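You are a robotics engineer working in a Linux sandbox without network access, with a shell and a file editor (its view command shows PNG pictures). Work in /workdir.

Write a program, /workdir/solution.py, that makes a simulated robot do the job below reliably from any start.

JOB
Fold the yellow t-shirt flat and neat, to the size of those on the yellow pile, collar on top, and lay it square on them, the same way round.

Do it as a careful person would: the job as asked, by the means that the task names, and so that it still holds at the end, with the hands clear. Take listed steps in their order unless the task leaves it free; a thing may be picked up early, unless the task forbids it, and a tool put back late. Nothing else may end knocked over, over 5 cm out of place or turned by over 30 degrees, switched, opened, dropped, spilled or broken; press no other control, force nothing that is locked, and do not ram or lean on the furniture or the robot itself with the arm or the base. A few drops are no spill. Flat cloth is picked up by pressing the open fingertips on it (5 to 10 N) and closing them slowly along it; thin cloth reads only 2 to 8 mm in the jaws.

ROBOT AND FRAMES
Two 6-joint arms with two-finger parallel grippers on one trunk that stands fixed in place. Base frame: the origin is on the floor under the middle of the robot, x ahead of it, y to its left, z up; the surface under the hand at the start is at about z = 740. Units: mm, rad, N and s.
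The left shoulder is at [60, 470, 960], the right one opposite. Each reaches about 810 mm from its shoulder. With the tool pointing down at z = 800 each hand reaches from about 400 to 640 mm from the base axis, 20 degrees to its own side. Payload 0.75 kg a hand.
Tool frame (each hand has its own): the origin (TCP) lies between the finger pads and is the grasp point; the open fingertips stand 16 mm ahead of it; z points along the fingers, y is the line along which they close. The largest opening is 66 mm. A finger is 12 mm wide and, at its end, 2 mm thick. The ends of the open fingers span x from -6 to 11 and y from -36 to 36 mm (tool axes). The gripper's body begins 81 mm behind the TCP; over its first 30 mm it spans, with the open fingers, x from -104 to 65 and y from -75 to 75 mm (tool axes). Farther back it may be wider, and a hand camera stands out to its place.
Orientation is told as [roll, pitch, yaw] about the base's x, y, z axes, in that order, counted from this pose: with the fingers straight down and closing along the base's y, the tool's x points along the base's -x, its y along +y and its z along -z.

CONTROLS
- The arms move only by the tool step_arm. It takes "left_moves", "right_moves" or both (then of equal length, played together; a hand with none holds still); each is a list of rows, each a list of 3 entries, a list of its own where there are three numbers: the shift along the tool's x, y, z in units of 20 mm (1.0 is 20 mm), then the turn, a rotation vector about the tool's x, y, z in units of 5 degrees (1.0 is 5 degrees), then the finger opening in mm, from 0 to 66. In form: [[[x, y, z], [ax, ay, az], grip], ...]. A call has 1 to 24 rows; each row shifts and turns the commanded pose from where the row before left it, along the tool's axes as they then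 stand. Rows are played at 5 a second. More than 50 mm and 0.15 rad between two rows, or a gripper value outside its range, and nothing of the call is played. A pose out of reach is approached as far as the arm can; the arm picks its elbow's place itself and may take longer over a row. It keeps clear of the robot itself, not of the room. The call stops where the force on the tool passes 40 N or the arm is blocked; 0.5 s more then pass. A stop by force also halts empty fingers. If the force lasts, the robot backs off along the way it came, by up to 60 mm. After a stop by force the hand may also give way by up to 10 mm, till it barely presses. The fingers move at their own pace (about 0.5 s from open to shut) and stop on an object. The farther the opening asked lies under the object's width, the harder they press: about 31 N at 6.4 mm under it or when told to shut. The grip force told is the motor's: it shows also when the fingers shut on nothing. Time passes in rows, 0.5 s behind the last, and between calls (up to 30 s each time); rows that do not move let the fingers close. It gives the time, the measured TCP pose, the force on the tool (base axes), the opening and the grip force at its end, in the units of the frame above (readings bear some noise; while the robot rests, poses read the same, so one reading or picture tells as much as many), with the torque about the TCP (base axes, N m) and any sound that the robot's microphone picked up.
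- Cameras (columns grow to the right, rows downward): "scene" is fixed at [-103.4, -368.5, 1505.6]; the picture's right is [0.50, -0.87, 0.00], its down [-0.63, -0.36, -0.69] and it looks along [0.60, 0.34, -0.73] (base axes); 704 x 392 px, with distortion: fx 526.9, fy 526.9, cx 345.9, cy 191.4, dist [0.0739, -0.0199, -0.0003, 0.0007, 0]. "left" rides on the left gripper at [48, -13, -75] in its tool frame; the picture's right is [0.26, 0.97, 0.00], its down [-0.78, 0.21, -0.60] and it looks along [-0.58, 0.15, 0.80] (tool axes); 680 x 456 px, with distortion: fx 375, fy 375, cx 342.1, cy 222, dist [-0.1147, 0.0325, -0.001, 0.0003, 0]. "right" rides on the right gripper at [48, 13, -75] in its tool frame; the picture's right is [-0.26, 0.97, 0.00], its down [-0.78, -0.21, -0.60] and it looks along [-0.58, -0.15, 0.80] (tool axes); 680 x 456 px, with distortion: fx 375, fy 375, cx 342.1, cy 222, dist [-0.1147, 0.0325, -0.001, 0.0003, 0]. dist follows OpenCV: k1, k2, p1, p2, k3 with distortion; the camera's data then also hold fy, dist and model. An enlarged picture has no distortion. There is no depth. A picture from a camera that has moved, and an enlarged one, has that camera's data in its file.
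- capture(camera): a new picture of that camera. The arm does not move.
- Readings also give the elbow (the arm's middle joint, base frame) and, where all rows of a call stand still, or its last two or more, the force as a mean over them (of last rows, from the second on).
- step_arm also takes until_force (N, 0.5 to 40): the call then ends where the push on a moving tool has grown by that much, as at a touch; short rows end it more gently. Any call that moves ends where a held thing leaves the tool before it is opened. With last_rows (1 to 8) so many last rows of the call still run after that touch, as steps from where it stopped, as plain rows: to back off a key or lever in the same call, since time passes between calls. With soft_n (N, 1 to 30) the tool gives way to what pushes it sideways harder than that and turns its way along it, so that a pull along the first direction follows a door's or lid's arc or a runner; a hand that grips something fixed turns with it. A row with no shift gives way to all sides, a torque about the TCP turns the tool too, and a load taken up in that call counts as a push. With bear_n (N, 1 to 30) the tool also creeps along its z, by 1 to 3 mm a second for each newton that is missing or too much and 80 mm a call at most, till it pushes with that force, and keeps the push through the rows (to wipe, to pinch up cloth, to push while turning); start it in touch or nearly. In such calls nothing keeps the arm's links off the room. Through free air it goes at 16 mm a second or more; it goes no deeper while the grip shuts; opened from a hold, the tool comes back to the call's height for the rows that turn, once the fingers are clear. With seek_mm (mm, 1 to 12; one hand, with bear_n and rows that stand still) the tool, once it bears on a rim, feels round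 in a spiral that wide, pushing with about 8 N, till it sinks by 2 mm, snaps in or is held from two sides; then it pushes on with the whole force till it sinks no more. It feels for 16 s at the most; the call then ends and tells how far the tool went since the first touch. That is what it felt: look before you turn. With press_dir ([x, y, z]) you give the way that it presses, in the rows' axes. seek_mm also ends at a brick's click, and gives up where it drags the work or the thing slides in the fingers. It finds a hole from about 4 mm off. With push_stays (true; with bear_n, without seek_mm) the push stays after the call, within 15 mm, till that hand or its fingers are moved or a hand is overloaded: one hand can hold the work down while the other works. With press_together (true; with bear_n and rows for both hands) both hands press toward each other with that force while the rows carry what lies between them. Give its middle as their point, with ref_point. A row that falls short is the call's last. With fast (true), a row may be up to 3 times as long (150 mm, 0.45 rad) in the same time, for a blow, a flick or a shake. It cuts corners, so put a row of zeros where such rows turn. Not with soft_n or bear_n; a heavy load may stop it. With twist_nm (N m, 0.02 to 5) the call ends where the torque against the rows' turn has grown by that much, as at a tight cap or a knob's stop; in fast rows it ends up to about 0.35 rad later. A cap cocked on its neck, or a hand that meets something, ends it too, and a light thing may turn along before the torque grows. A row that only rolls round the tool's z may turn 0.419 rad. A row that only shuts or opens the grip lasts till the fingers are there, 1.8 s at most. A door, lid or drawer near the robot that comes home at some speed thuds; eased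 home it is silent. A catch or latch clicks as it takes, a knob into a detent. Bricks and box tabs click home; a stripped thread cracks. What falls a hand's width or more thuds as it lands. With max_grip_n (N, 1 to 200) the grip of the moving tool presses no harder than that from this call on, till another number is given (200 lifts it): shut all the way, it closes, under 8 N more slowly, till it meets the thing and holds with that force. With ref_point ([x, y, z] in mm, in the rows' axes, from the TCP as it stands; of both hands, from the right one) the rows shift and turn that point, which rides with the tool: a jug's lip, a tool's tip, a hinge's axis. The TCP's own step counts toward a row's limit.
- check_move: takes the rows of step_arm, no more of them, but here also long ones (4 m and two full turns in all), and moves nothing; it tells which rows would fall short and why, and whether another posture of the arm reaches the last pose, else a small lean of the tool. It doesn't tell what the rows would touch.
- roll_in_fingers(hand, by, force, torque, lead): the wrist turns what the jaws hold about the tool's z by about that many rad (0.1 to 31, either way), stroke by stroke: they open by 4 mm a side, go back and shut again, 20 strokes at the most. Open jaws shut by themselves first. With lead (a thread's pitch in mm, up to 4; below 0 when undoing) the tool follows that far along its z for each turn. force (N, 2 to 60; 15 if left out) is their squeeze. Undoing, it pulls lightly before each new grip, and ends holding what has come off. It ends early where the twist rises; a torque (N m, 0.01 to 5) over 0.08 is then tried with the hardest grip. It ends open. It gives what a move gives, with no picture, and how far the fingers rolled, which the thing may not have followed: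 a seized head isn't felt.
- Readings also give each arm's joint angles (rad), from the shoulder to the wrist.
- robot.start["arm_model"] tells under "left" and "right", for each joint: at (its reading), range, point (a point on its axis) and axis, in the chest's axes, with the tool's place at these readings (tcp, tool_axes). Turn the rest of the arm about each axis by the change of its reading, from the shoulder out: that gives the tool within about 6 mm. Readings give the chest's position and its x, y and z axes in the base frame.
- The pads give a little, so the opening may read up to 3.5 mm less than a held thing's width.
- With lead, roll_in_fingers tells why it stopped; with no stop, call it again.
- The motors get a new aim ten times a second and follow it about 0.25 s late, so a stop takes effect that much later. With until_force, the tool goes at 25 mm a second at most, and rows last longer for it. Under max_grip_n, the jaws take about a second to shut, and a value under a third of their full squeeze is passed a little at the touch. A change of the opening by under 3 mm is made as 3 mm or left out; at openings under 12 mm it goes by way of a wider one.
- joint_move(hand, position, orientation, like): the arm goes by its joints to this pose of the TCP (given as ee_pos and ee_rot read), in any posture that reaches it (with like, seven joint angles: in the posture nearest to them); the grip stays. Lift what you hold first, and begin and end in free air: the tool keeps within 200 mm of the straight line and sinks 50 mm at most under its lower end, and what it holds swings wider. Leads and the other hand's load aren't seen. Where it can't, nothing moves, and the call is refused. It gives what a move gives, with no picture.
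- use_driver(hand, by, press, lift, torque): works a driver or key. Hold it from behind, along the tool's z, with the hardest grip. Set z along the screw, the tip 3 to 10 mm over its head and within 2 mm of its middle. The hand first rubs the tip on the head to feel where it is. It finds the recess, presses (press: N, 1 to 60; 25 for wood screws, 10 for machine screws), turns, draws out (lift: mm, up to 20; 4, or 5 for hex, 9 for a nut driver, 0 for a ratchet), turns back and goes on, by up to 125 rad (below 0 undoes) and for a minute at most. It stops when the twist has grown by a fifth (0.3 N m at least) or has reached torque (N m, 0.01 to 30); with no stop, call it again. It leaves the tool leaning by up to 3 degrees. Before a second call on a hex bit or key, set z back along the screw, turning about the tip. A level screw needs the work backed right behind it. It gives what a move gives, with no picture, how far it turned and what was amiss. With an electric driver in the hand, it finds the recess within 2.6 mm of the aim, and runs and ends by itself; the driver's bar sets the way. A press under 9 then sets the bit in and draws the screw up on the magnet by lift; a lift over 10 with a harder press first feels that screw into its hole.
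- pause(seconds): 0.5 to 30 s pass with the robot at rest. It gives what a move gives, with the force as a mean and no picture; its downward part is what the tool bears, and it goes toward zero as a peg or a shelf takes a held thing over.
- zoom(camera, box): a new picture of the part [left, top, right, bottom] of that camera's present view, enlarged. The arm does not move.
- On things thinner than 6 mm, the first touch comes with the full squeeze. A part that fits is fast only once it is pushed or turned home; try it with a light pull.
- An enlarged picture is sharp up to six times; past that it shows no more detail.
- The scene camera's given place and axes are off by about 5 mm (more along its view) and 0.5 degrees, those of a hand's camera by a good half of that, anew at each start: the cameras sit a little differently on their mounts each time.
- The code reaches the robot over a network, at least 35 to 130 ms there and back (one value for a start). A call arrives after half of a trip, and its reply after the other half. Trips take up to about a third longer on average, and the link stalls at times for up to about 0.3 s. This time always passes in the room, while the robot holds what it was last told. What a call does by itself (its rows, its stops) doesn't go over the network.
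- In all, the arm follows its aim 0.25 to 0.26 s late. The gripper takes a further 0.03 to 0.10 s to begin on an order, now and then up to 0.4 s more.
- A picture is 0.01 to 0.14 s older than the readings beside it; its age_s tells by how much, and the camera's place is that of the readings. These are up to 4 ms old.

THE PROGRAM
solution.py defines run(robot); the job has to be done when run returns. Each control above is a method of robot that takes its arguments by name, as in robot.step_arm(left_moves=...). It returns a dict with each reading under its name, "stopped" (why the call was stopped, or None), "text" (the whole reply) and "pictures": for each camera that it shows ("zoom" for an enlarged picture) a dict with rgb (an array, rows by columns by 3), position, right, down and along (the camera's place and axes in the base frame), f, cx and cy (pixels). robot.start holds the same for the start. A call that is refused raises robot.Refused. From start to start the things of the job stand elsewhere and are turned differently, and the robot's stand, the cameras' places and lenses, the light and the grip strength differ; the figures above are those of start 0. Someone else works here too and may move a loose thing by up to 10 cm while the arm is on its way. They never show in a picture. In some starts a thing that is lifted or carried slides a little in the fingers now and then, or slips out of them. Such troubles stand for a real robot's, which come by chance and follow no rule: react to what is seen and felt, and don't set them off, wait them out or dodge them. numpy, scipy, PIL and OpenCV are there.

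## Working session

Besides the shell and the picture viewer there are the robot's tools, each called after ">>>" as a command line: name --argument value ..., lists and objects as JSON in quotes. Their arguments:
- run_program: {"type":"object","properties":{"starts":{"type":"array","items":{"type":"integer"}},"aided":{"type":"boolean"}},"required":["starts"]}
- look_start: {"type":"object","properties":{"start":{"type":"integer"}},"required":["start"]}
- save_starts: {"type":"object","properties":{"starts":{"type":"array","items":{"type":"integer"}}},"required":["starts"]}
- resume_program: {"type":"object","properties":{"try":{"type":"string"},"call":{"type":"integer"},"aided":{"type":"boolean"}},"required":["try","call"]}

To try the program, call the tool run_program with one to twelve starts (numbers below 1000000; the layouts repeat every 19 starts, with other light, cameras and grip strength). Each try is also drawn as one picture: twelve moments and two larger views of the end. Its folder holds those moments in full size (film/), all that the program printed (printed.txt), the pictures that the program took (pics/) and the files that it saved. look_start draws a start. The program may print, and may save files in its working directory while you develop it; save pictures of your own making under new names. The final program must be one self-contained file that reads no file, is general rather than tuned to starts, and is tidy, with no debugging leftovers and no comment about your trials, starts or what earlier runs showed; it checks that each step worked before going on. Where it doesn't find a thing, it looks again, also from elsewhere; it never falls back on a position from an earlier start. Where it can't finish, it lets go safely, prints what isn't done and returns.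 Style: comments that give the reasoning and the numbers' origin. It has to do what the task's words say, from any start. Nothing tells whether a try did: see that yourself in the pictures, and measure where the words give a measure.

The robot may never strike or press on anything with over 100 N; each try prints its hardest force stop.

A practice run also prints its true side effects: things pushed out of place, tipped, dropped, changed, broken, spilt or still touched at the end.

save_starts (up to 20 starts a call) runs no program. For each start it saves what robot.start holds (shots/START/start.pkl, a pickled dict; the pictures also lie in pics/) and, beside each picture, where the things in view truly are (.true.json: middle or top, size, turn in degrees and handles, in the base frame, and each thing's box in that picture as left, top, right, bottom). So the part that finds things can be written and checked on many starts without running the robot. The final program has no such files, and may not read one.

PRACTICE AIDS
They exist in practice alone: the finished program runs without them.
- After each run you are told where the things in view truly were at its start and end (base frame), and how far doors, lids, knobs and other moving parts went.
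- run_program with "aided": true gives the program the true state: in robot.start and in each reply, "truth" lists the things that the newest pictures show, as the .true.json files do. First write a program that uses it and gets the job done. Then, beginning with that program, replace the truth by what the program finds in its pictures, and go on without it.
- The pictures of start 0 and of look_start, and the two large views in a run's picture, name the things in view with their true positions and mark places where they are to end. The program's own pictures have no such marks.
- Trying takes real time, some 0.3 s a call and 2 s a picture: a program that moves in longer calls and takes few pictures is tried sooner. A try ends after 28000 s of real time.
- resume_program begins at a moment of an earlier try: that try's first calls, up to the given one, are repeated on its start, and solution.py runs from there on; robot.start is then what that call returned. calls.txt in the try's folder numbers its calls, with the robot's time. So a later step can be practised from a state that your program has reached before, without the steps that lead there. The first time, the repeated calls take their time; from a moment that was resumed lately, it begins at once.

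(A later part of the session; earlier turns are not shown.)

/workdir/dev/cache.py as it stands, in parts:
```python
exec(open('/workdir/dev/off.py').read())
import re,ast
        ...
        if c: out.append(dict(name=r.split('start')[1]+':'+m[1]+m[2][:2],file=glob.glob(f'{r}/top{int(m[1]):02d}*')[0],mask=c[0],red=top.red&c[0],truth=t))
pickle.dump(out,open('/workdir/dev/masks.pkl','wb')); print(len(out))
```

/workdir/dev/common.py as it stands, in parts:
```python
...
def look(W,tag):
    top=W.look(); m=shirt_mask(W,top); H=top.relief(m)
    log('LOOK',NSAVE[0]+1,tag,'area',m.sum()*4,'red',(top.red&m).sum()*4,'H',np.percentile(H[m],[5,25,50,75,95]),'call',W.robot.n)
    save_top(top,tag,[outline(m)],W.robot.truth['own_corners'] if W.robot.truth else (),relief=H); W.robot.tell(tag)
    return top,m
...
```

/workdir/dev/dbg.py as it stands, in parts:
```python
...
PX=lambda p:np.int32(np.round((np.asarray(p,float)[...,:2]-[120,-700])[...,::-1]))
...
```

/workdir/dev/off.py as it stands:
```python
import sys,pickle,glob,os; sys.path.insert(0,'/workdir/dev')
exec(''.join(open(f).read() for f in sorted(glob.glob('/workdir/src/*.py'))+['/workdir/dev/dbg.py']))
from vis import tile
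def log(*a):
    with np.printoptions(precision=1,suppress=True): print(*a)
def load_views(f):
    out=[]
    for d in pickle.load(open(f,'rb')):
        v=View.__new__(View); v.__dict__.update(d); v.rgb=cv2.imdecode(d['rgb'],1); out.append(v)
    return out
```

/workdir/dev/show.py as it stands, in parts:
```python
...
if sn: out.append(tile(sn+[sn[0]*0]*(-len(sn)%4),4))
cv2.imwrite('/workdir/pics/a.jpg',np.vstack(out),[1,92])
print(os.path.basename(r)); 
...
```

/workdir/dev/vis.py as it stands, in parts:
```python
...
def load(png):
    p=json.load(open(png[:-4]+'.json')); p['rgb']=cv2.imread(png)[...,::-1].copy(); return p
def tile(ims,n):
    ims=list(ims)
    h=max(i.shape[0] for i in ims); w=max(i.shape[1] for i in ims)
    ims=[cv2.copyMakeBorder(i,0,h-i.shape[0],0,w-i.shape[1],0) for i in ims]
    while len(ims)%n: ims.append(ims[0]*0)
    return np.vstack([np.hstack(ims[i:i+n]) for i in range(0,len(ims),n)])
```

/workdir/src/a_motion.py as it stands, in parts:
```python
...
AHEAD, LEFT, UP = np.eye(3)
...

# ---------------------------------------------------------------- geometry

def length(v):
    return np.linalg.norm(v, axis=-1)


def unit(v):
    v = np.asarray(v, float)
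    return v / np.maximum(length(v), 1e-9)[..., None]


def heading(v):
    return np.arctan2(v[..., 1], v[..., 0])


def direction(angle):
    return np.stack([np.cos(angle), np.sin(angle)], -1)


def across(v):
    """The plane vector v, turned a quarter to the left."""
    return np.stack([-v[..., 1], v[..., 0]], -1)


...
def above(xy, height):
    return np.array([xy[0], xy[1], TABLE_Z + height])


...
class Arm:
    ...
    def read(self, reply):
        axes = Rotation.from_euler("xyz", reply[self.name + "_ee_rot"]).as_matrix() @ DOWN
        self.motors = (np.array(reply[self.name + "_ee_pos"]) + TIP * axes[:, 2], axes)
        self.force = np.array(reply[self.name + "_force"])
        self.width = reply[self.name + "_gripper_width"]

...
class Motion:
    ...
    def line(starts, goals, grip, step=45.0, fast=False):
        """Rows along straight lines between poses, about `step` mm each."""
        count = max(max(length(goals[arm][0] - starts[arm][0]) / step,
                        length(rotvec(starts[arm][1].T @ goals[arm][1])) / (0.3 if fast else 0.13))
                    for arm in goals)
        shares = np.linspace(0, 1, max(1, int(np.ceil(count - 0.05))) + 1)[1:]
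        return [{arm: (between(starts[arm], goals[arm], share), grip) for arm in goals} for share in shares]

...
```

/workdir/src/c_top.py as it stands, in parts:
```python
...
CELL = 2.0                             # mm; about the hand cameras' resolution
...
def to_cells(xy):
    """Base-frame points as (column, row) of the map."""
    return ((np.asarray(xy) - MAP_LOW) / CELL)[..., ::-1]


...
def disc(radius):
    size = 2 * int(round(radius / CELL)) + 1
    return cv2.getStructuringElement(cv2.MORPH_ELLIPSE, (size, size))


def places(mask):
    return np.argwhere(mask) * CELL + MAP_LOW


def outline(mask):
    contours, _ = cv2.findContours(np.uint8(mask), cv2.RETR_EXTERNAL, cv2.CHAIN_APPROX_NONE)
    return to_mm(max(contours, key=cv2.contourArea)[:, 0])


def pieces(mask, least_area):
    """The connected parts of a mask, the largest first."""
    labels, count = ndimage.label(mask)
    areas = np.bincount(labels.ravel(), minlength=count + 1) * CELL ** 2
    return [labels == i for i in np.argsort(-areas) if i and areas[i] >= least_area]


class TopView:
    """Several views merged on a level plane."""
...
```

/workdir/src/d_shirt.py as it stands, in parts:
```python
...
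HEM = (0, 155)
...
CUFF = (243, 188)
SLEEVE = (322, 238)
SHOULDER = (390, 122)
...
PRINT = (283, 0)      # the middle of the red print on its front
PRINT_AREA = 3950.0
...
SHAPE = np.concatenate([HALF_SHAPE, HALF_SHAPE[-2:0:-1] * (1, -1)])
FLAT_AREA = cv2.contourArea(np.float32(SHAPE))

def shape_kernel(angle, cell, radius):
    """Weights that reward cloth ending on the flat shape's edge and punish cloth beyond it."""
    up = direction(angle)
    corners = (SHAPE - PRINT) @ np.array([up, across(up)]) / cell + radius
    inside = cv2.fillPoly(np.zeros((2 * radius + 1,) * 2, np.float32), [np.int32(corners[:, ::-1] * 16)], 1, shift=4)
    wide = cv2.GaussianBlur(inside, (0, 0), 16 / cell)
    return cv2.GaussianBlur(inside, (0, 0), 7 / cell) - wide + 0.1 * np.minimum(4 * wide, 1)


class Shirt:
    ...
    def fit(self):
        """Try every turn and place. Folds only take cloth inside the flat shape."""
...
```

```bash
cd /workdir; cp -r src old/src_a; cp dev/dbg.py dev/common.py old/src_a/; python3 - <<'E'
s=open('/workdir/src/d_shirt.py').read()
s=s[:s.index('def shape_kernel')]
s+='''def dotted(line, spacing=8.0):
    """Evenly spaced points along a line of corners."""
    return np.concatenate([np.linspace(a, b, int(length(np.subtract(b, a)) / spacing) + 1, endpoint=False)
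                           for a, b in zip(line, line[1:])])


@dataclass
class Frame:
    """Plane axes of a garment: toward its collar and to the left of that."""

    origin: np.ndarray
    up: np.ndarray
    size: np.ndarray = None   # length and width, where it is a rectangle round the origin

    @property
    def axes(self):
        return np.array([self.up, across(self.up)])

    def place(self, point, side=1):
        return self.origin + self.way(point, side)

    def way(self, vector, side=1):
        return np.multiply(vector, (1, side)) @ self.axes

    def local(self, points):
        return (points - self.origin) @ self.axes.T

    def corners(self):
        return self.place(self.size / 2 * [(1, 1), (1, -1), (-1, -1), (-1, 1)])

    def outside(self, points):
        """How far points lie beyond the rectangle's edges; below zero within."""
        return (np.abs(self.local(points)) - self.size / 2).max(axis=-1)


class Cloth:
    """A garment as it is seen from above."""

    def __init__(self, mask, red, heights):
        self.mask = mask
        self.points = places(mask)
        self.heights = heights[mask]
        self.edge = outline(mask)
        self.near_edge = cKDTree(self.edge)
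        self.centre = self.points.mean(0)
        self.area = len(self.points) * CELL ** 2
        self.red = places(red & mask)
        self.print_share = len(self.red) * CELL ** 2 / PRINT_AREA

    def tips(self):
        """The outline's corners: places with cloth on less than 40 % of their surroundings."""
        share = cv2.filter2D(np.float32(self.mask), -1, disc(24) / disc(24).sum())
        columns, rows = np.int32(to_cells(self.edge)).T
        share = ndimage.gaussian_filter1d(share[rows, columns], 1.5, mode="wrap")
        return self.edge[(share < 0.4) & (share == ndimage.minimum_filter1d(share, 25, mode="wrap"))]

    def inward(self, spot):
        return unit(self.points[length(self.points - spot) < 40].mean(0) - spot)

    def corner(self, spot, outward, within=45):
        """The outline's outermost point near a spot."""
        distances = length(self.edge - spot)
        near = self.edge[distances < max(within, distances.min() + 15)]
        return near[near @ outward > (near @ outward).max() - 2].mean(0)

    def rim(self, start, outward, inset=0.0):
        """Where the line from start leaves the cloth for good, less an inset."""
        offsets = self.points - start
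        on_line = np.abs(offsets @ across(outward)) < 5
        require(on_line.any(), "the shirt does not lie as expected")
        return start + ((offsets[on_line] @ outward).max() - inset) * outward

    def height_at(self, spot):
        return np.median(self.heights[np.argsort(length(self.points - spot))[:150]])

    def agreement(self, points):
        """How well points run along the outline, from 0 to 1."""
        return np.mean(1 / (1 + (self.near_edge.query(points)[0] / 14) ** 4))

    def box(self, hint):
        """The smallest rectangle round the cloth, with its up nearest to the hint."""
        centre, _, angle = cv2.minAreaRect(np.float32(self.edge))
        ups = direction(np.radians(angle + np.arange(0, 360, 90)))
        frame = Frame(np.array(centre), ups[np.argmax(ups @ hint)])
        frame.size = np.ptp(frame.local(self.edge), axis=0)
        return frame

    def flat_shape(self):
        """The frame in which the flat shape fits best, tried with each tip as a hem corner.

        Folds only take cloth inside the flat shape, so cloth beyond it counts against a fit.
        """
        dots, best = dotted(np.r_[SHAPE, SHAPE[:1]]), (-np.inf, Frame(self.centre, LEFT[:2]))
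        for tip, side, swing in itertools.product(self.tips(), (1, -1), (-0.2, 0.0, 0.2)):
            frame = Frame(tip, direction(heading(self.inward(tip)) + side * np.pi / 4 + swing))
            frame.origin = tip - frame.way(HEM, side)
            for reach in np.linspace(35, 12, 12):   # draw the shape toward the nearest outline points
                placed = frame.place(dots)
                distances, nearest = self.near_edge.query(placed)
                weights = 1 / (1 + (distances / reach) ** 4)
                pivot = np.average(placed, 0, weights)
                pulls, levers = self.edge[nearest] - placed, across(placed - pivot)
                twist = weights @ (pulls * levers).sum(1) / (weights @ length(levers) ** 2)
                frame = Frame(frame.origin + np.average(pulls, 0, weights) + twist * across(frame.origin - pivot),
                              direction(heading(frame.up) + twist))
            inside = cv2.fillPoly(np.zeros(self.mask.shape, np.uint8), [np.int32(to_cells(frame.place(SHAPE)))], 1)
            score = self.agreement(frame.place(dots)) - 2 * np.mean(inside[self.mask] == 0)
            if self.print_share > 0.5:
                score += 0.15 * np.exp(-(length(frame.place(PRINT) - self.red.mean(0)) / 50) ** 2)
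            best = max(best, (score, frame), key=lambda fit: fit[0])
        return best[1]
'''
open('/workdir/src/d_shirt.py','w').write(s)
a=open('/workdir/src/a_motion.py').read()
a=a.replace('''# ---------------------------------------------------------------- geometry
''','''class Untidy(Exception):
    """The shirt is not as the last step should have left it: it must be folded anew."""


def require(condition, complaint):
    if not condition:
        raise Untidy(complaint)


# ---------------------------------------------------------------- geometry
''')
open('/workdir/src/a_motion.py','w').write(a)
E
cat > dev/evfit.py <<'E'
exec(open('/workdir/dev/off.py').read())
D=pickle.load(open('/workdir/dev/masks.pkl','rb')); ims=[]; t0=time.time()
for d in D:
    if not d['name'].endswith('sp'): continue
    C=Cloth(d['mask'],d['red'],np.zeros(d['mask'].shape)); F=C.flat_shape(); oc=np.array(d['truth']['own_corners'])[:,:2]; txt=''
    tips=C.tips(); im=cv2.imread(d['file'])[::-1,::-1].copy()
    for s in(1,-1):
        h=C.corner(F.place(HEM,s),F.way((-1,1),s)); sl=C.corner(F.place(SLEEVE,s),F.way((.4,1),s))
        i,j=[length(oc-p).argmin() for p in(h,sl)]
        txt+=' | hem %.2f sh %.2f dh %3.0f ds %3.0f span %3.0f true %d(%3.0f) %d(%3.0f)'%(C.agreement(F.place(dotted([(0,70),HEM,(100,155)]),s)),C.agreement(F.place(dotted([CUFF,SLEEVE,SHOULDER]),s)),length(h-F.place(HEM,s)),length(sl-F.place(SLEEVE,s)),length(h-sl),i,length(oc[i]-h),j,length(oc[j]-sl))
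    print('%-7s a %.2f p %.1f ag %.2f'%(d['name'],C.area/FLAT_AREA,C.print_share,C.agreement(F.place(dotted(SHAPE)))),txt)
    cv2.polylines(im,[PX(F.place(SHAPE))],True,(0,160,0),3)
    for p in tips: cv2.circle(im,tuple(PX(p).tolist()),8,(255,0,0),2)
    im=cv2.resize(im[::-1,::-1][20:680,40:700],(165,165),interpolation=cv2.INTER_AREA); ims.append(cv2.putText(im,d['name'],(2,12),0,.45,(0,0,255),1))
print(time.time()-t0); cv2.imwrite('/workdir/pics/a.jpg',tile(ims+[ims[0]*0]*(-len(ims)%12),12),[1,90])
E
python3 dev/evfit.py
```

```text
0:1sp   a 0.23 p 0.1 ag 0.12  | hem 0.00 sh 0.00 dh 151 ds 285 span 127 true 2( 47) 0( 54) | hem 0.97 sh 0.00 dh   9 ds 162 span 175 true 1(104) 3(  3)
0:2sp   a 0.48 p 0.9 ag 0.18  | hem 0.01 sh 0.00 dh 112 ds 134 span 364 true 0( 83) 3(135) | hem 0.98 sh 0.00 dh  10 ds 205 span 136 true 1(  8) 1(133)
0:3sp   a 0.62 p 0.6 ag 0.36  | hem 0.45 sh 0.00 dh  34 ds 223 span 334 true 1( 11) 3(203) | hem 0.72 sh 0.34 dh  19 ds  72 span 350 true 0(  7) 3( 11)
0:4sp   a 0.44 p 0.5 ag 0.31  | hem 0.66 sh 0.00 dh   7 ds 122 span 280 true 1( 11) 0( 11) | hem 0.00 sh 0.73 dh 222 ds  40 span 171 true 2(134) 3(  3)
0:5sp   a 0.43 p 0.5 ag 0.31  | hem 0.66 sh 0.00 dh   8 ds 111 span 290 true 1( 10) 0(  8) | hem 0.00 sh 0.63 dh 230 ds  30 span 174 true 2(130) 3(  6)
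0:6sp   a 0.42 p 0.5 ag 0.36  | hem 0.71 sh 0.00 dh   6 ds  93 span 289 true 1( 11) 0(  5) | hem 0.00 sh 0.49 dh 247 ds  33 span 394 true 1( 88) 3(  5)
0:7sp   a 0.42 p 0.5 ag 0.31  | hem 0.65 sh 0.00 dh   9 ds 109 span 288 true 1(  9) 0(  5) | hem 0.00 sh 0.55 dh 235 ds  22 span 179 true 2(114) 3(  6)
1:1sp   a 0.22 p 0.1 ag 0.21  | hem 0.92 sh 0.00 dh   7 ds 166 span 178 true 3( 11) 1(103) | hem 0.00 sh 0.00 dh 161 ds 290 span 117 true 0( 60) 2( 64)
1:2sp   a 0.40 p 1.1 ag 0.12  | hem 0.00 sh 0.00 dh 158 ds 189 span 350 true 0( 57) 3(179) | hem 0.88 sh 0.00 dh  23 ds 153 span 216 true 1( 12) 2(115)
1:3sp   a 0.63 p 0.7 ag 0.40  | hem 0.79 sh 0.00 dh  14 ds 220 span 180 true 1( 21) 1(180) | hem 0.79 sh 0.33 dh  18 ds  68 span 338 true 0( 33) 3(  5)
1:4sp   a 0.44 p 0.5 ag 0.30  | hem 0.65 sh 0.00 dh  11 ds 117 span 305 true 1( 10) 0( 17) | hem 0.00 sh 0.51 dh 229 ds  38 span 173 true 2(108) 3(  3)
1:5sp   a 0.44 p 0.5 ag 0.30  | hem 0.37 sh 0.62 dh  49 ds  41 span 244 true 0( 21) 2(161) | hem 0.53 sh 0.00 dh  17 ds 289 span  98 true 1( 11) 1( 90)
1:6sp   a 0.43 p 0.5 ag 0.34  | hem 0.57 sh 0.01 dh  16 ds  76 span 303 true 1(  7) 0( 20) | hem 0.00 sh 0.40 dh 239 ds  52 span 387 true 1( 83) 3(  6)
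1:7sp   a 0.43 p 0.5 ag 0.32  | hem 0.50 sh 0.01 dh  16 ds  76 span 302 true 1(  7) 0( 18) | hem 0.00 sh 0.38 dh 243 ds  51 span 390 true 1( 76) 3(  5)
12:1sp  a 0.22 p 0.1 ag 0.12  | hem 0.00 sh 0.00 dh 129 ds 294 span 107 true 1(105) 2( 28) | hem 0.92 sh 0.00 dh   6 ds 200 span 144 true 3(  9) 0( 60)
12:2sp  a 0.46 p 0.8 ag 0.33  | hem 0.76 sh 0.34 dh  21 ds  70 span 317 true 0( 73) 3( 79) | hem 0.01 sh 0.00 dh 112 ds 259 span 220 true 1( 26) 2(138)
12:3sp  a 0.64 p 0.6 ag 0.44  | hem 0.71 sh 0.00 dh   6 ds 226 span 176 true 1( 13) 1(168) | hem 0.86 sh 0.41 dh  15 ds  56 span 344 true 0( 24) 3(  8)
12:4sp  a 0.88 p 0.0 ag 0.60  | hem 0.22 sh 0.27 dh  75 ds  75 span 193 true 1( 18) 2( 60) | hem 0.46 sh 0.99 dh  24 ds   5 span 342 true 0( 20) 3(  4)
12:5sp  a 0.63 p 0.1 ag 0.49  | hem 0.00 sh 0.43 dh 220 ds  39 span 141 true 3(136) 3(  6) | hem 0.48 sh 0.61 dh  28 ds  35 span 322 true 1(  5) 2(  5)
12:6sp  a 0.70 p 0.5 ag 0.66  | hem 0.00 sh 0.88 dh 217 ds  28 span 185 true 3(181) 3(  8) | hem 0.54 sh 0.98 dh  19 ds   5 span 336 true 1( 13) 2(  6)
12:7sp  a 0.70 p 0.5 ag 0.66  | hem 0.00 sh 0.89 dh 217 ds  24 span 190 true 3(185) 3(  8) | hem 0.51 sh 0.99 dh  21 ds   3 span 336 true 1( 13) 2(  5)
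13:1sp  a 0.23 p 0.0 ag 0.12  | hem 0.00 sh 0.00 dh 124 ds 294 span  98 true 1(113) 2( 49) | hem 0.92 sh 0.00 dh   5 ds 201 span 145 true 3(  2) 0( 53)
13:2sp  a 0.41 p 0.9 ag 0.19  | hem 0.00 sh 0.00 dh 169 ds 197 span 351 true 0( 77) 3(153) | hem 0.99 sh 0.00 dh   5 ds 155 span 208 true 1(  9) 2(101)
13:3sp  a 0.66 p 0.5 ag 0.54  | hem 1.00 sh 0.85 dh   8 ds  22 span 350 true 0(  5) 3(  4) | hem 0.80 sh 0.00 dh  13 ds 234 span 160 true 1(  8) 1(159)
13:4sp  a 0.97 p 1.0 ag 0.81  | hem 0.99 sh 0.88 dh   6 ds  11 span 349 true 0(  7) 3(  3) | hem 0.99 sh 0.07 dh   5 ds 112 span 351 true 1(  9) 2(115)
13:5sp  a 0.96 p 1.1 ag 0.79  | hem 0.97 sh 0.83 dh   8 ds  10 span 350 true 0(  8) 3(  5) | hem 1.00 sh 0.08 dh   1 ds 114 span 355 true 1( 14) 2(121)
13:6sp  a 0.95 p 1.1 ag 0.80  | hem 0.95 sh 0.90 dh   8 ds   9 span 349 true 0( 11) 3(  6) | hem 1.00 sh 0.07 dh   3 ds 117 span 357 true 1( 14) 2(121)
13:7sp  a 0.93 p 1.1 ag 0.77  | hem 0.97 sh 0.91 dh   9 ds   7 span 349 true 0( 10) 3(  6) | hem 0.27 sh 0.07 dh  60 ds 109 span 329 true 1( 20) 2(121)
14:1sp  a 0.22 p 0.0 ag 0.12  | hem 0.00 sh 0.00 dh 128 ds 295 span 107 true 1(112) 2( 36) | hem 0.90 sh 0.00 dh   6 ds 201 span 143 true 3(  6) 0( 55)
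14:2sp  a 0.42 p 1.0 ag 0.14  | hem 0.00 sh 0.00 dh 151 ds 149 span 301 true 0( 97) 3(110) | hem 1.00 sh 0.00 dh   5 ds 174 span 181 true 1( 11) 0(111)
14:3sp  a 0.64 p 0.7 ag 0.46  | hem 0.82 sh 0.00 dh   8 ds 232 span 167 true 1(  5) 1(166) | hem 0.85 sh 0.43 dh  16 ds  54 span 340 true 0( 27) 3( 10)
14:4sp  a 0.91 p 0.0 ag 0.69  | hem 0.25 sh 0.32 dh  70 ds  69 span 227 true 1( 23) 2( 61) | hem 0.55 sh 0.98 dh  28 ds   8 span 351 true 0( 26) 3( 10)
14:5sp  a 0.86 p 0.8 ag 0.66  | hem 0.94 sh 0.43 dh  10 ds  50 span 359 true 0( 19) 3( 31) | hem 0.42 sh 0.10 dh  39 ds  99 span 317 true 1( 34) 2(123)
14:6sp  a 0.90 p 0.7 ag 0.75  | hem 0.88 sh 0.45 dh  14 ds  45 span 361 true 0( 16) 3( 24) | hem 0.37 sh 0.32 dh  46 ds  81 span 308 true 1( 36) 2( 90)
14:7sp  a 0.93 p 0.8 ag 0.78  | hem 0.98 sh 0.43 dh   6 ds  54 span 360 true 0(  8) 3( 22) | hem 0.57 sh 0.45 dh  22 ds  70 span 336 true 1( 30) 2( 86)
15:1sp  a 0.22 p 0.0 ag 0.13  | hem 0.00 sh 0.00 dh 157 ds 287 span 122 true 2( 48) 0( 54) | hem 0.97 sh 0.00 dh   8 ds 161 span 180 true 1(104) 3(  6)
15:2sp  a 0.37 p 0.9 ag 0.20  | hem 0.00 sh 0.00 dh 217 ds 209 span 381 true 0( 89) 3(128) | hem 0.83 sh 0.00 dh   6 ds 140 span 224 true 1(  9) 2( 71)
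15:3sp  a 0.66 p 0.6 ag 0.55  | hem 1.00 sh 0.95 dh   9 ds  17 span 344 true 0(  3) 3( 11) | hem 0.76 sh 0.00 dh  14 ds 229 span 170 true 1( 11) 1(160)
15:4sp  a 0.96 p 0.8 ag 0.80  | hem 1.00 sh 0.89 dh   3 ds  20 span 352 true 0(  2) 3( 12) | hem 0.98 sh 0.13 dh   9 ds  99 span 340 true 1( 14) 2( 95)
2:1sp   a 0.22 p 0.0 ag 0.19  | hem 0.97 sh 0.00 dh   9 ds 215 span 129 true 1(110) 2( 24) | hem 0.00 sh 0.00 dh 118 ds 278 span 143 true 3(  3) 0( 58)
2:2sp   a 0.37 p 0.8 ag 0.18  | hem 0.00 sh 0.00 dh 207 ds 190 span 367 true 0( 71) 3(157) | hem 0.88 sh 0.00 dh   6 ds 143 span 213 true 1(  4) 2( 82)
2:3sp   a 0.62 p 0.6 ag 0.39  | hem 0.67 sh 0.00 dh   9 ds 230 span 196 true 1(  3) 1(195) | hem 0.75 sh 0.35 dh  19 ds  70 span 342 true 0( 11) 3( 20)
2:4sp   a 0.62 p 0.6 ag 0.40  | hem 0.66 sh 0.00 dh  10 ds 229 span 201 true 1(  3) 1(200) | hem 0.75 sh 0.36 dh  18 ds  67 span 341 true 0( 11) 3( 23)
2:5sp   a 0.41 p 0.6 ag 0.30  | hem 0.57 sh 0.00 dh  12 ds 105 span 288 true 1( 13) 0(  7) | hem 0.00 sh 0.56 dh 238 ds  17 span 169 true 2(138) 3( 11)
2:6sp   a 0.41 p 0.6 ag 0.32  | hem 0.37 sh 0.74 dh  48 ds  27 span 260 true 0(  5) 3(145) | hem 0.36 sh 0.00 dh  33 ds 302 span 129 true 1( 10) 1(125)
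2:7sp   a 0.42 p 0.5 ag 0.32  | hem 0.41 sh 0.68 dh  41 ds  36 span 259 true 0(  4) 3(146) | hem 0.39 sh 0.00 dh  29 ds 298 span 127 true 1(  8) 1(123)
3:1sp   a 0.23 p 0.0 ag 0.21  | hem 0.92 sh 0.00 dh   7 ds 166 span 177 true 3( 13) 1(101) | hem 0.00 sh 0.00 dh 160 ds 294 span 104 true 0( 64) 0( 68)
3:2sp   a 0.40 p 0.9 ag 0.18  | hem 0.00 sh 0.00 dh 192 ds 177 span 335 true 0( 52) 3(102) | hem 0.96 sh 0.00 dh   8 ds 142 span 241 true 1(  4) 2(117)
3:3sp   a 0.61 p 0.5 ag 0.41  | hem 0.75 sh 0.00 dh   3 ds 226 span 188 true 1(  9) 1(192) | hem 0.59 sh 0.21 dh  26 ds  63 span 314 true 0( 10) 3(  6)
3:4sp   a 0.88 p 0.0 ag 0.64  | hem 0.69 sh 0.09 dh  24 ds 103 span 317 true 1( 32) 2(105) | hem 0.99 sh 0.77 dh   6 ds   2 span 337 true 0(  8) 3(  5)
3:5sp   a 0.71 p 0.5 ag 0.33  | hem 0.28 sh 0.00 dh  63 ds 164 span 174 true 2(103) 2(141) | hem 0.94 sh 0.10 dh  10 ds  51 span 286 true 3( 27) 0( 13)
3:6sp   a 0.69 p 0.9 ag 0.35  | hem 0.74 sh 0.00 dh  41 ds 175 span 432 true 1( 10) 3( 17) | hem 0.91 sh 0.00 dh  19 ds 125 span 229 true 2(  8) 0(132)
3:7sp   a 0.69 p 0.9 ag 0.36  | hem 0.73 sh 0.00 dh  37 ds 172 span 432 true 1(  9) 3( 17) | hem 0.83 sh 0.00 dh  17 ds 119 span 229 true 2(  8) 0(132)
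4:1sp   a 0.22 p 0.1 ag 0.12  | hem 0.00 sh 0.00 dh 152 ds 285 span 130 true 2( 49) 0( 58) | hem 0.96 sh 0.00 dh   9 ds 163 span 176 true 1(102) 3(  5)
4:2sp   a 0.39 p 1.0 ag 0.12  | hem 0.00 sh 0.00 dh 180 ds 184 span 396 true 0( 79) 3(151) | hem 0.99 sh 0.00 dh   7 ds 159 span 246 true 1( 19) 2(112)
4:3sp   a 0.62 p 0.6 ag 0.41  | hem 0.72 sh 0.00 dh  11 ds 226 span 167 true 1( 34) 1(151) | hem 0.47 sh 0.46 dh  31 ds  46 span 353 true 0(  2) 3(  8)
4:4sp   a 0.42 p 0.5 ag 0.33  | hem 0.33 sh 0.82 dh  58 ds  24 span 252 true 0(  8) 2(144) | hem 0.27 sh 0.00 dh  53 ds 304 span 136 true 1( 30) 1(109)
4:5sp   a 0.42 p 0.5 ag 0.34  | hem 0.31 sh 0.85 dh  61 ds  21 span 253 true 0(  8) 2(144) | hem 0.25 sh 0.00 dh  57 ds 304 span 145 true 1( 30) 1(118)
4:6sp   a 0.43 p 0.4 ag 0.33  | hem 0.30 sh 0.84 dh  63 ds  23 span 248 true 0( 11) 2(143) | hem 0.29 sh 0.00 dh  53 ds 302 span 126 true 1( 26) 1(101)
4:7sp   a 0.43 p 0.4 ag 0.36  | hem 0.76 sh 0.01 dh  12 ds  79 span 293 true 1( 25) 0(  5) | hem 0.00 sh 0.39 dh 244 ds  61 span 400 true 1( 58) 3( 11)
5:1sp   a 0.22 p 0.0 ag 0.11  | hem 0.00 sh 0.00 dh 128 ds 296 span 100 true 1(106) 2( 40) | hem 0.92 sh 0.00 dh   7 ds 202 span 142 true 3(  8) 0( 57)
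5:2sp   a 0.42 p 1.0 ag 0.16  | hem 0.00 sh 0.00 dh 138 ds 187 span 305 true 0( 72) 3(119) | hem 0.90 sh 0.00 dh  14 ds 167 span 200 true 1(  3) 2(130)
5:3sp   a 0.62 p 0.7 ag 0.43  | hem 0.75 sh 0.00 dh  30 ds 233 span 133 true 1( 17) 1(122) | hem 0.82 sh 0.38 dh  17 ds  60 span 334 true 0( 19) 3( 14)
5:4sp   a 0.94 p 0.0 ag 0.80  | hem 0.43 sh 0.48 dh  41 ds  67 span 299 true 1( 16) 2( 65) | hem 0.97 sh 0.95 dh   4 ds   5 span 339 true 0( 16) 3( 11)
5:5sp   a 0.86 p 0.9 ag 0.66  | hem 0.97 sh 0.44 dh  13 ds  50 span 351 true 0( 17) 3( 30) | hem 0.48 sh 0.06 dh  36 ds 110 span 327 true 1( 21) 2(126)
5:6sp   a 0.91 p 0.9 ag 0.72  | hem 0.86 sh 0.48 dh  15 ds  45 span 360 true 0( 14) 3( 27) | hem 0.56 sh 0.30 dh  34 ds  82 span 313 true 1( 22) 2( 76)
6:1sp   a 0.22 p 0.1 ag 0.12  | hem 0.00 sh 0.00 dh 128 ds 297 span 101 true 1(109) 2( 39) | hem 0.91 sh 0.00 dh   7 ds 199 span 144 true 3(  6) 0( 57)
6:2sp   a 0.43 p 1.0 ag 0.11  | hem 0.00 sh 0.11 dh 117 ds 110 span 358 true 0( 56) 3(178) | hem 0.99 sh 0.00 dh   5 ds 215 span 145 true 1( 10) 1(140)
6:3sp   a 0.62 p 0.6 ag 0.42  | hem 0.63 sh 0.00 dh  16 ds 228 span 194 true 1(  7) 1(192) | hem 0.71 sh 0.36 dh  20 ds  70 span 351 true 0( 11) 3( 12)
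6:4sp   a 0.94 p 0.0 ag 0.79  | hem 0.58 sh 0.35 dh  22 ds  79 span 238 true 1(  8) 2( 76) | hem 0.96 sh 0.93 dh  12 ds  18 span 353 true 0( 12) 3( 11)
6:5sp   a 0.93 p 0.9 ag 0.75  | hem 0.99 sh 0.34 dh   7 ds  72 span 356 true 0(  6) 3( 28) | hem 1.00 sh 0.22 dh   3 ds  94 span 361 true 1( 12) 2(110)
7:1sp   a 0.22 p 0.0 ag 0.20  | hem 0.91 sh 0.00 dh   7 ds 168 span 177 true 3(  7) 1(104) | hem 0.00 sh 0.00 dh 161 ds 295 span 103 true 0( 58) 0( 73)
7:2sp   a 0.43 p 1.1 ag 0.17  | hem 0.00 sh 0.00 dh 139 ds 190 span 321 true 0( 75) 3(130) | hem 1.00 sh 0.00 dh   6 ds 154 span 230 true 1( 12) 2(130)
7:3sp   a 0.63 p 0.6 ag 0.40  | hem 0.77 sh 0.00 dh   3 ds 231 span 162 true 1(  4) 1(158) | hem 0.45 sh 0.52 dh  39 ds  36 span 350 true 0( 10) 3( 13)
7:4sp   a 0.43 p 0.5 ag 0.24  | hem 0.19 sh 0.44 dh  82 ds  41 span 252 true 0(  8) 2(142) | hem 0.20 sh 0.00 dh  51 ds 284 span 382 true 1(  6) 3(115)
7:5sp   a 0.43 p 0.5 ag 0.36  | hem 0.31 sh 0.85 dh  60 ds  21 span 255 true 0(  6) 2(146) | hem 0.22 sh 0.00 dh  45 ds 300 span 145 true 1(  7) 1(139)
7:6sp   a 0.43 p 0.5 ag 0.35  | hem 0.34 sh 0.88 dh  54 ds  22 span 258 true 0(  5) 2(148) | hem 0.36 sh 0.00 dh  35 ds 300 span 127 true 1(  6) 1(121)
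7:7sp   a 0.43 p 0.5 ag 0.34  | hem 0.35 sh 0.84 dh  50 ds  25 span 259 true 0(  6) 2(149) | hem 0.36 sh 0.00 dh  33 ds 301 span 128 true 1(  7) 1(122)
9.728711366653442
```

View /workdir/pics/a.jpg

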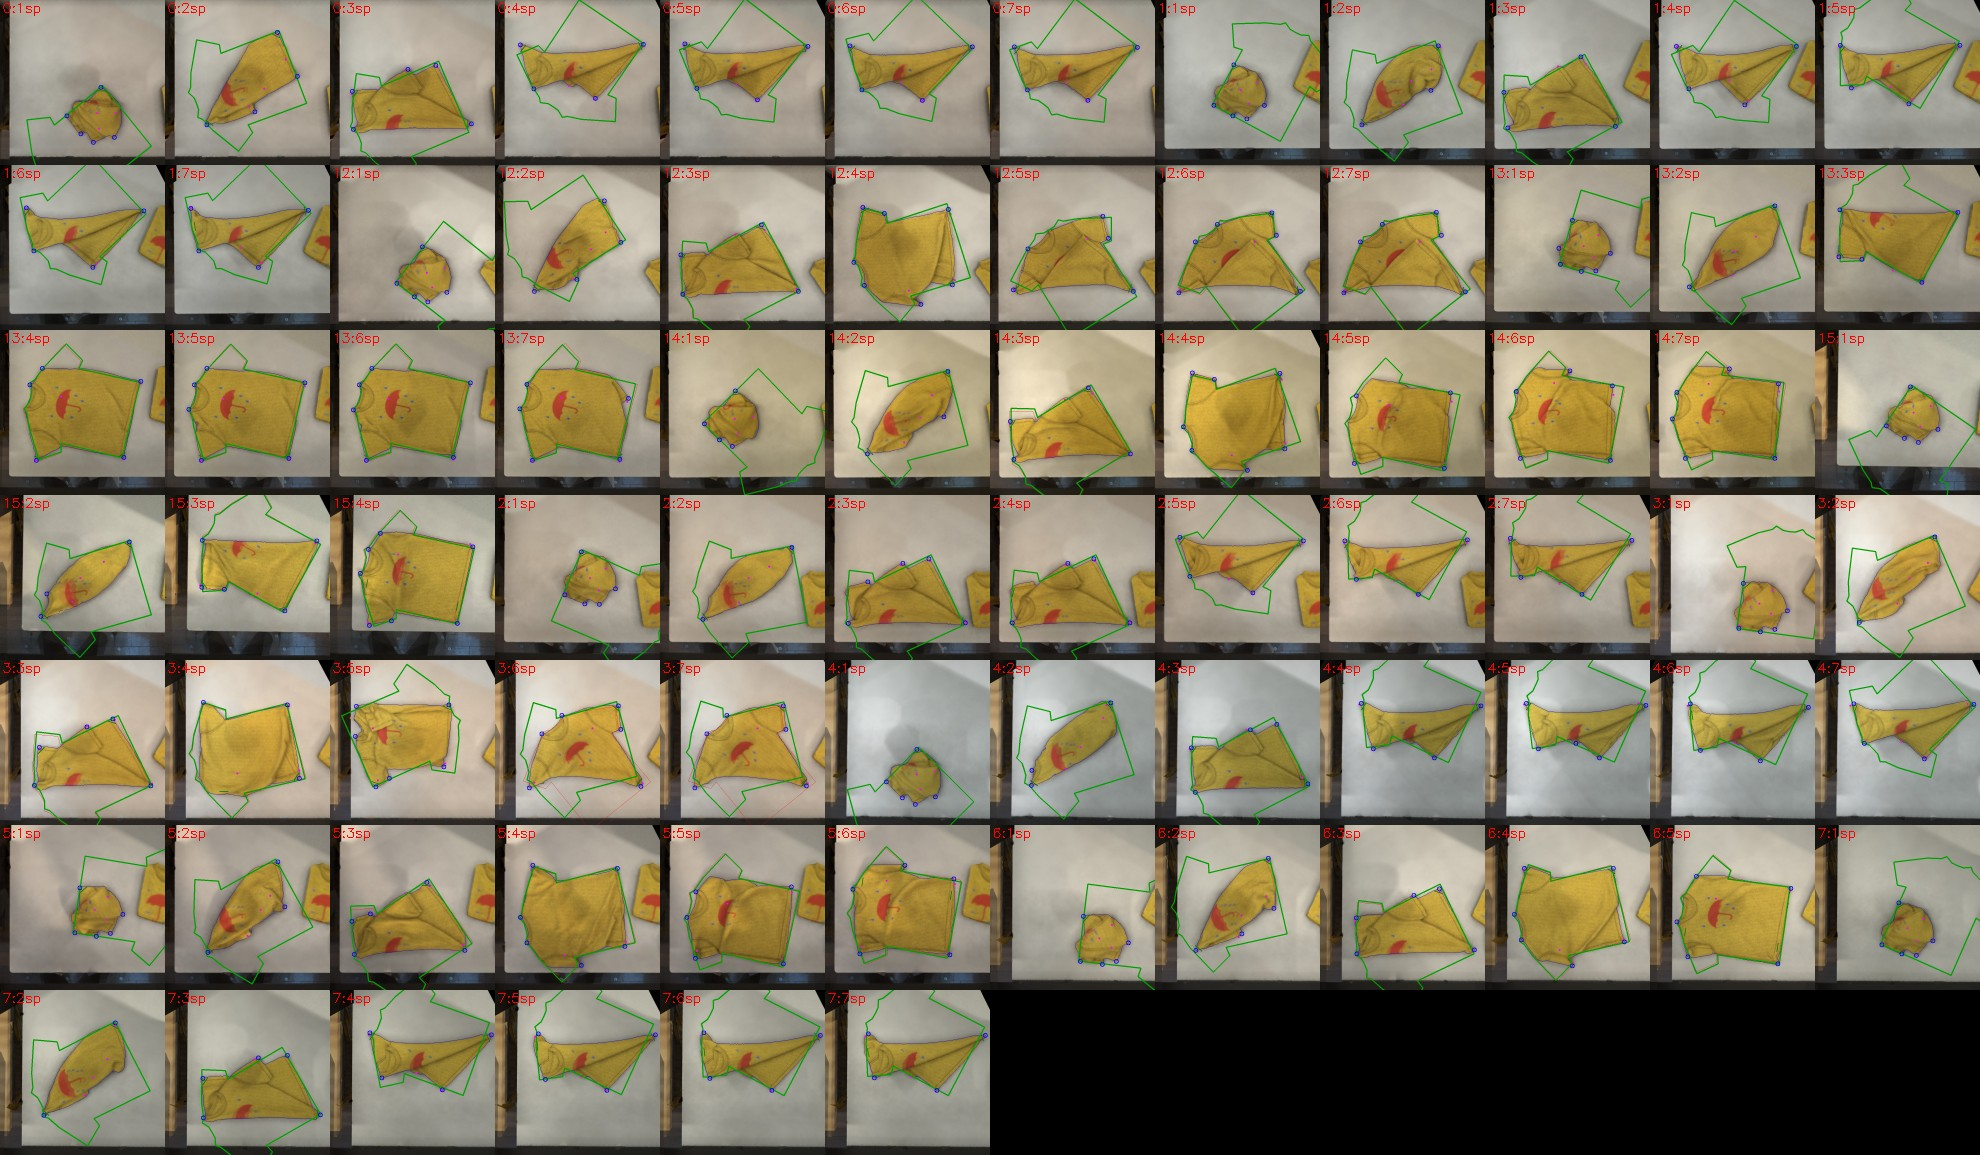

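```bash
cd /workdir; cat > /tmp/r.py <<'E'
exec(open('/workdir/dev/off.py').read())
ims=[]
for s in (0,3,4,7,12,14):
    V=load_views(f'/workdir/runs/012_start{s}/views02.pkl'); v=V[3]; top=TopView(V)
    x,y=places(pieces(cv2.morphologyEx(np.uint8(top.table|top.cloth),cv2.MORPH_OPEN,disc(6)),0)[0]).T
    print(s,[y[x==r].min() for r in np.arange(300,701,80) if np.any(x==r)])
    ims.append(cv2.resize(v.rgb[...,::-1],(400,268)))
cv2.imwrite('/workdir/pics/a.jpg',tile(ims,3))
E
python3 /tmp/r.py
```

```text
0 [np.float64(-492.0), np.float64(-636.0), np.float64(-636.0), np.float64(-636.0), np.float64(-528.0), np.float64(-440.0)]
3 [np.float64(-686.0), np.float64(-688.0), np.float64(-688.0), np.float64(-684.0), np.float64(-522.0), np.float64(-438.0)]
4 [np.float64(-686.0), np.float64(-690.0), np.float64(-690.0), np.float64(-682.0), np.float64(-532.0), np.float64(-442.0)]
7 [np.float64(-484.0), np.float64(-686.0), np.float64(-688.0), np.float64(-672.0), np.float64(-508.0), np.float64(-434.0)]
12 [np.float64(-492.0), np.float64(-634.0), np.float64(-634.0), np.float64(-634.0), np.float64(-522.0), np.float64(-448.0)]
14 [np.float64(-638.0), np.float64(-638.0), np.float64(-638.0), np.float64(-638.0), np.float64(-554.0), np.float64(-438.0)]
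```

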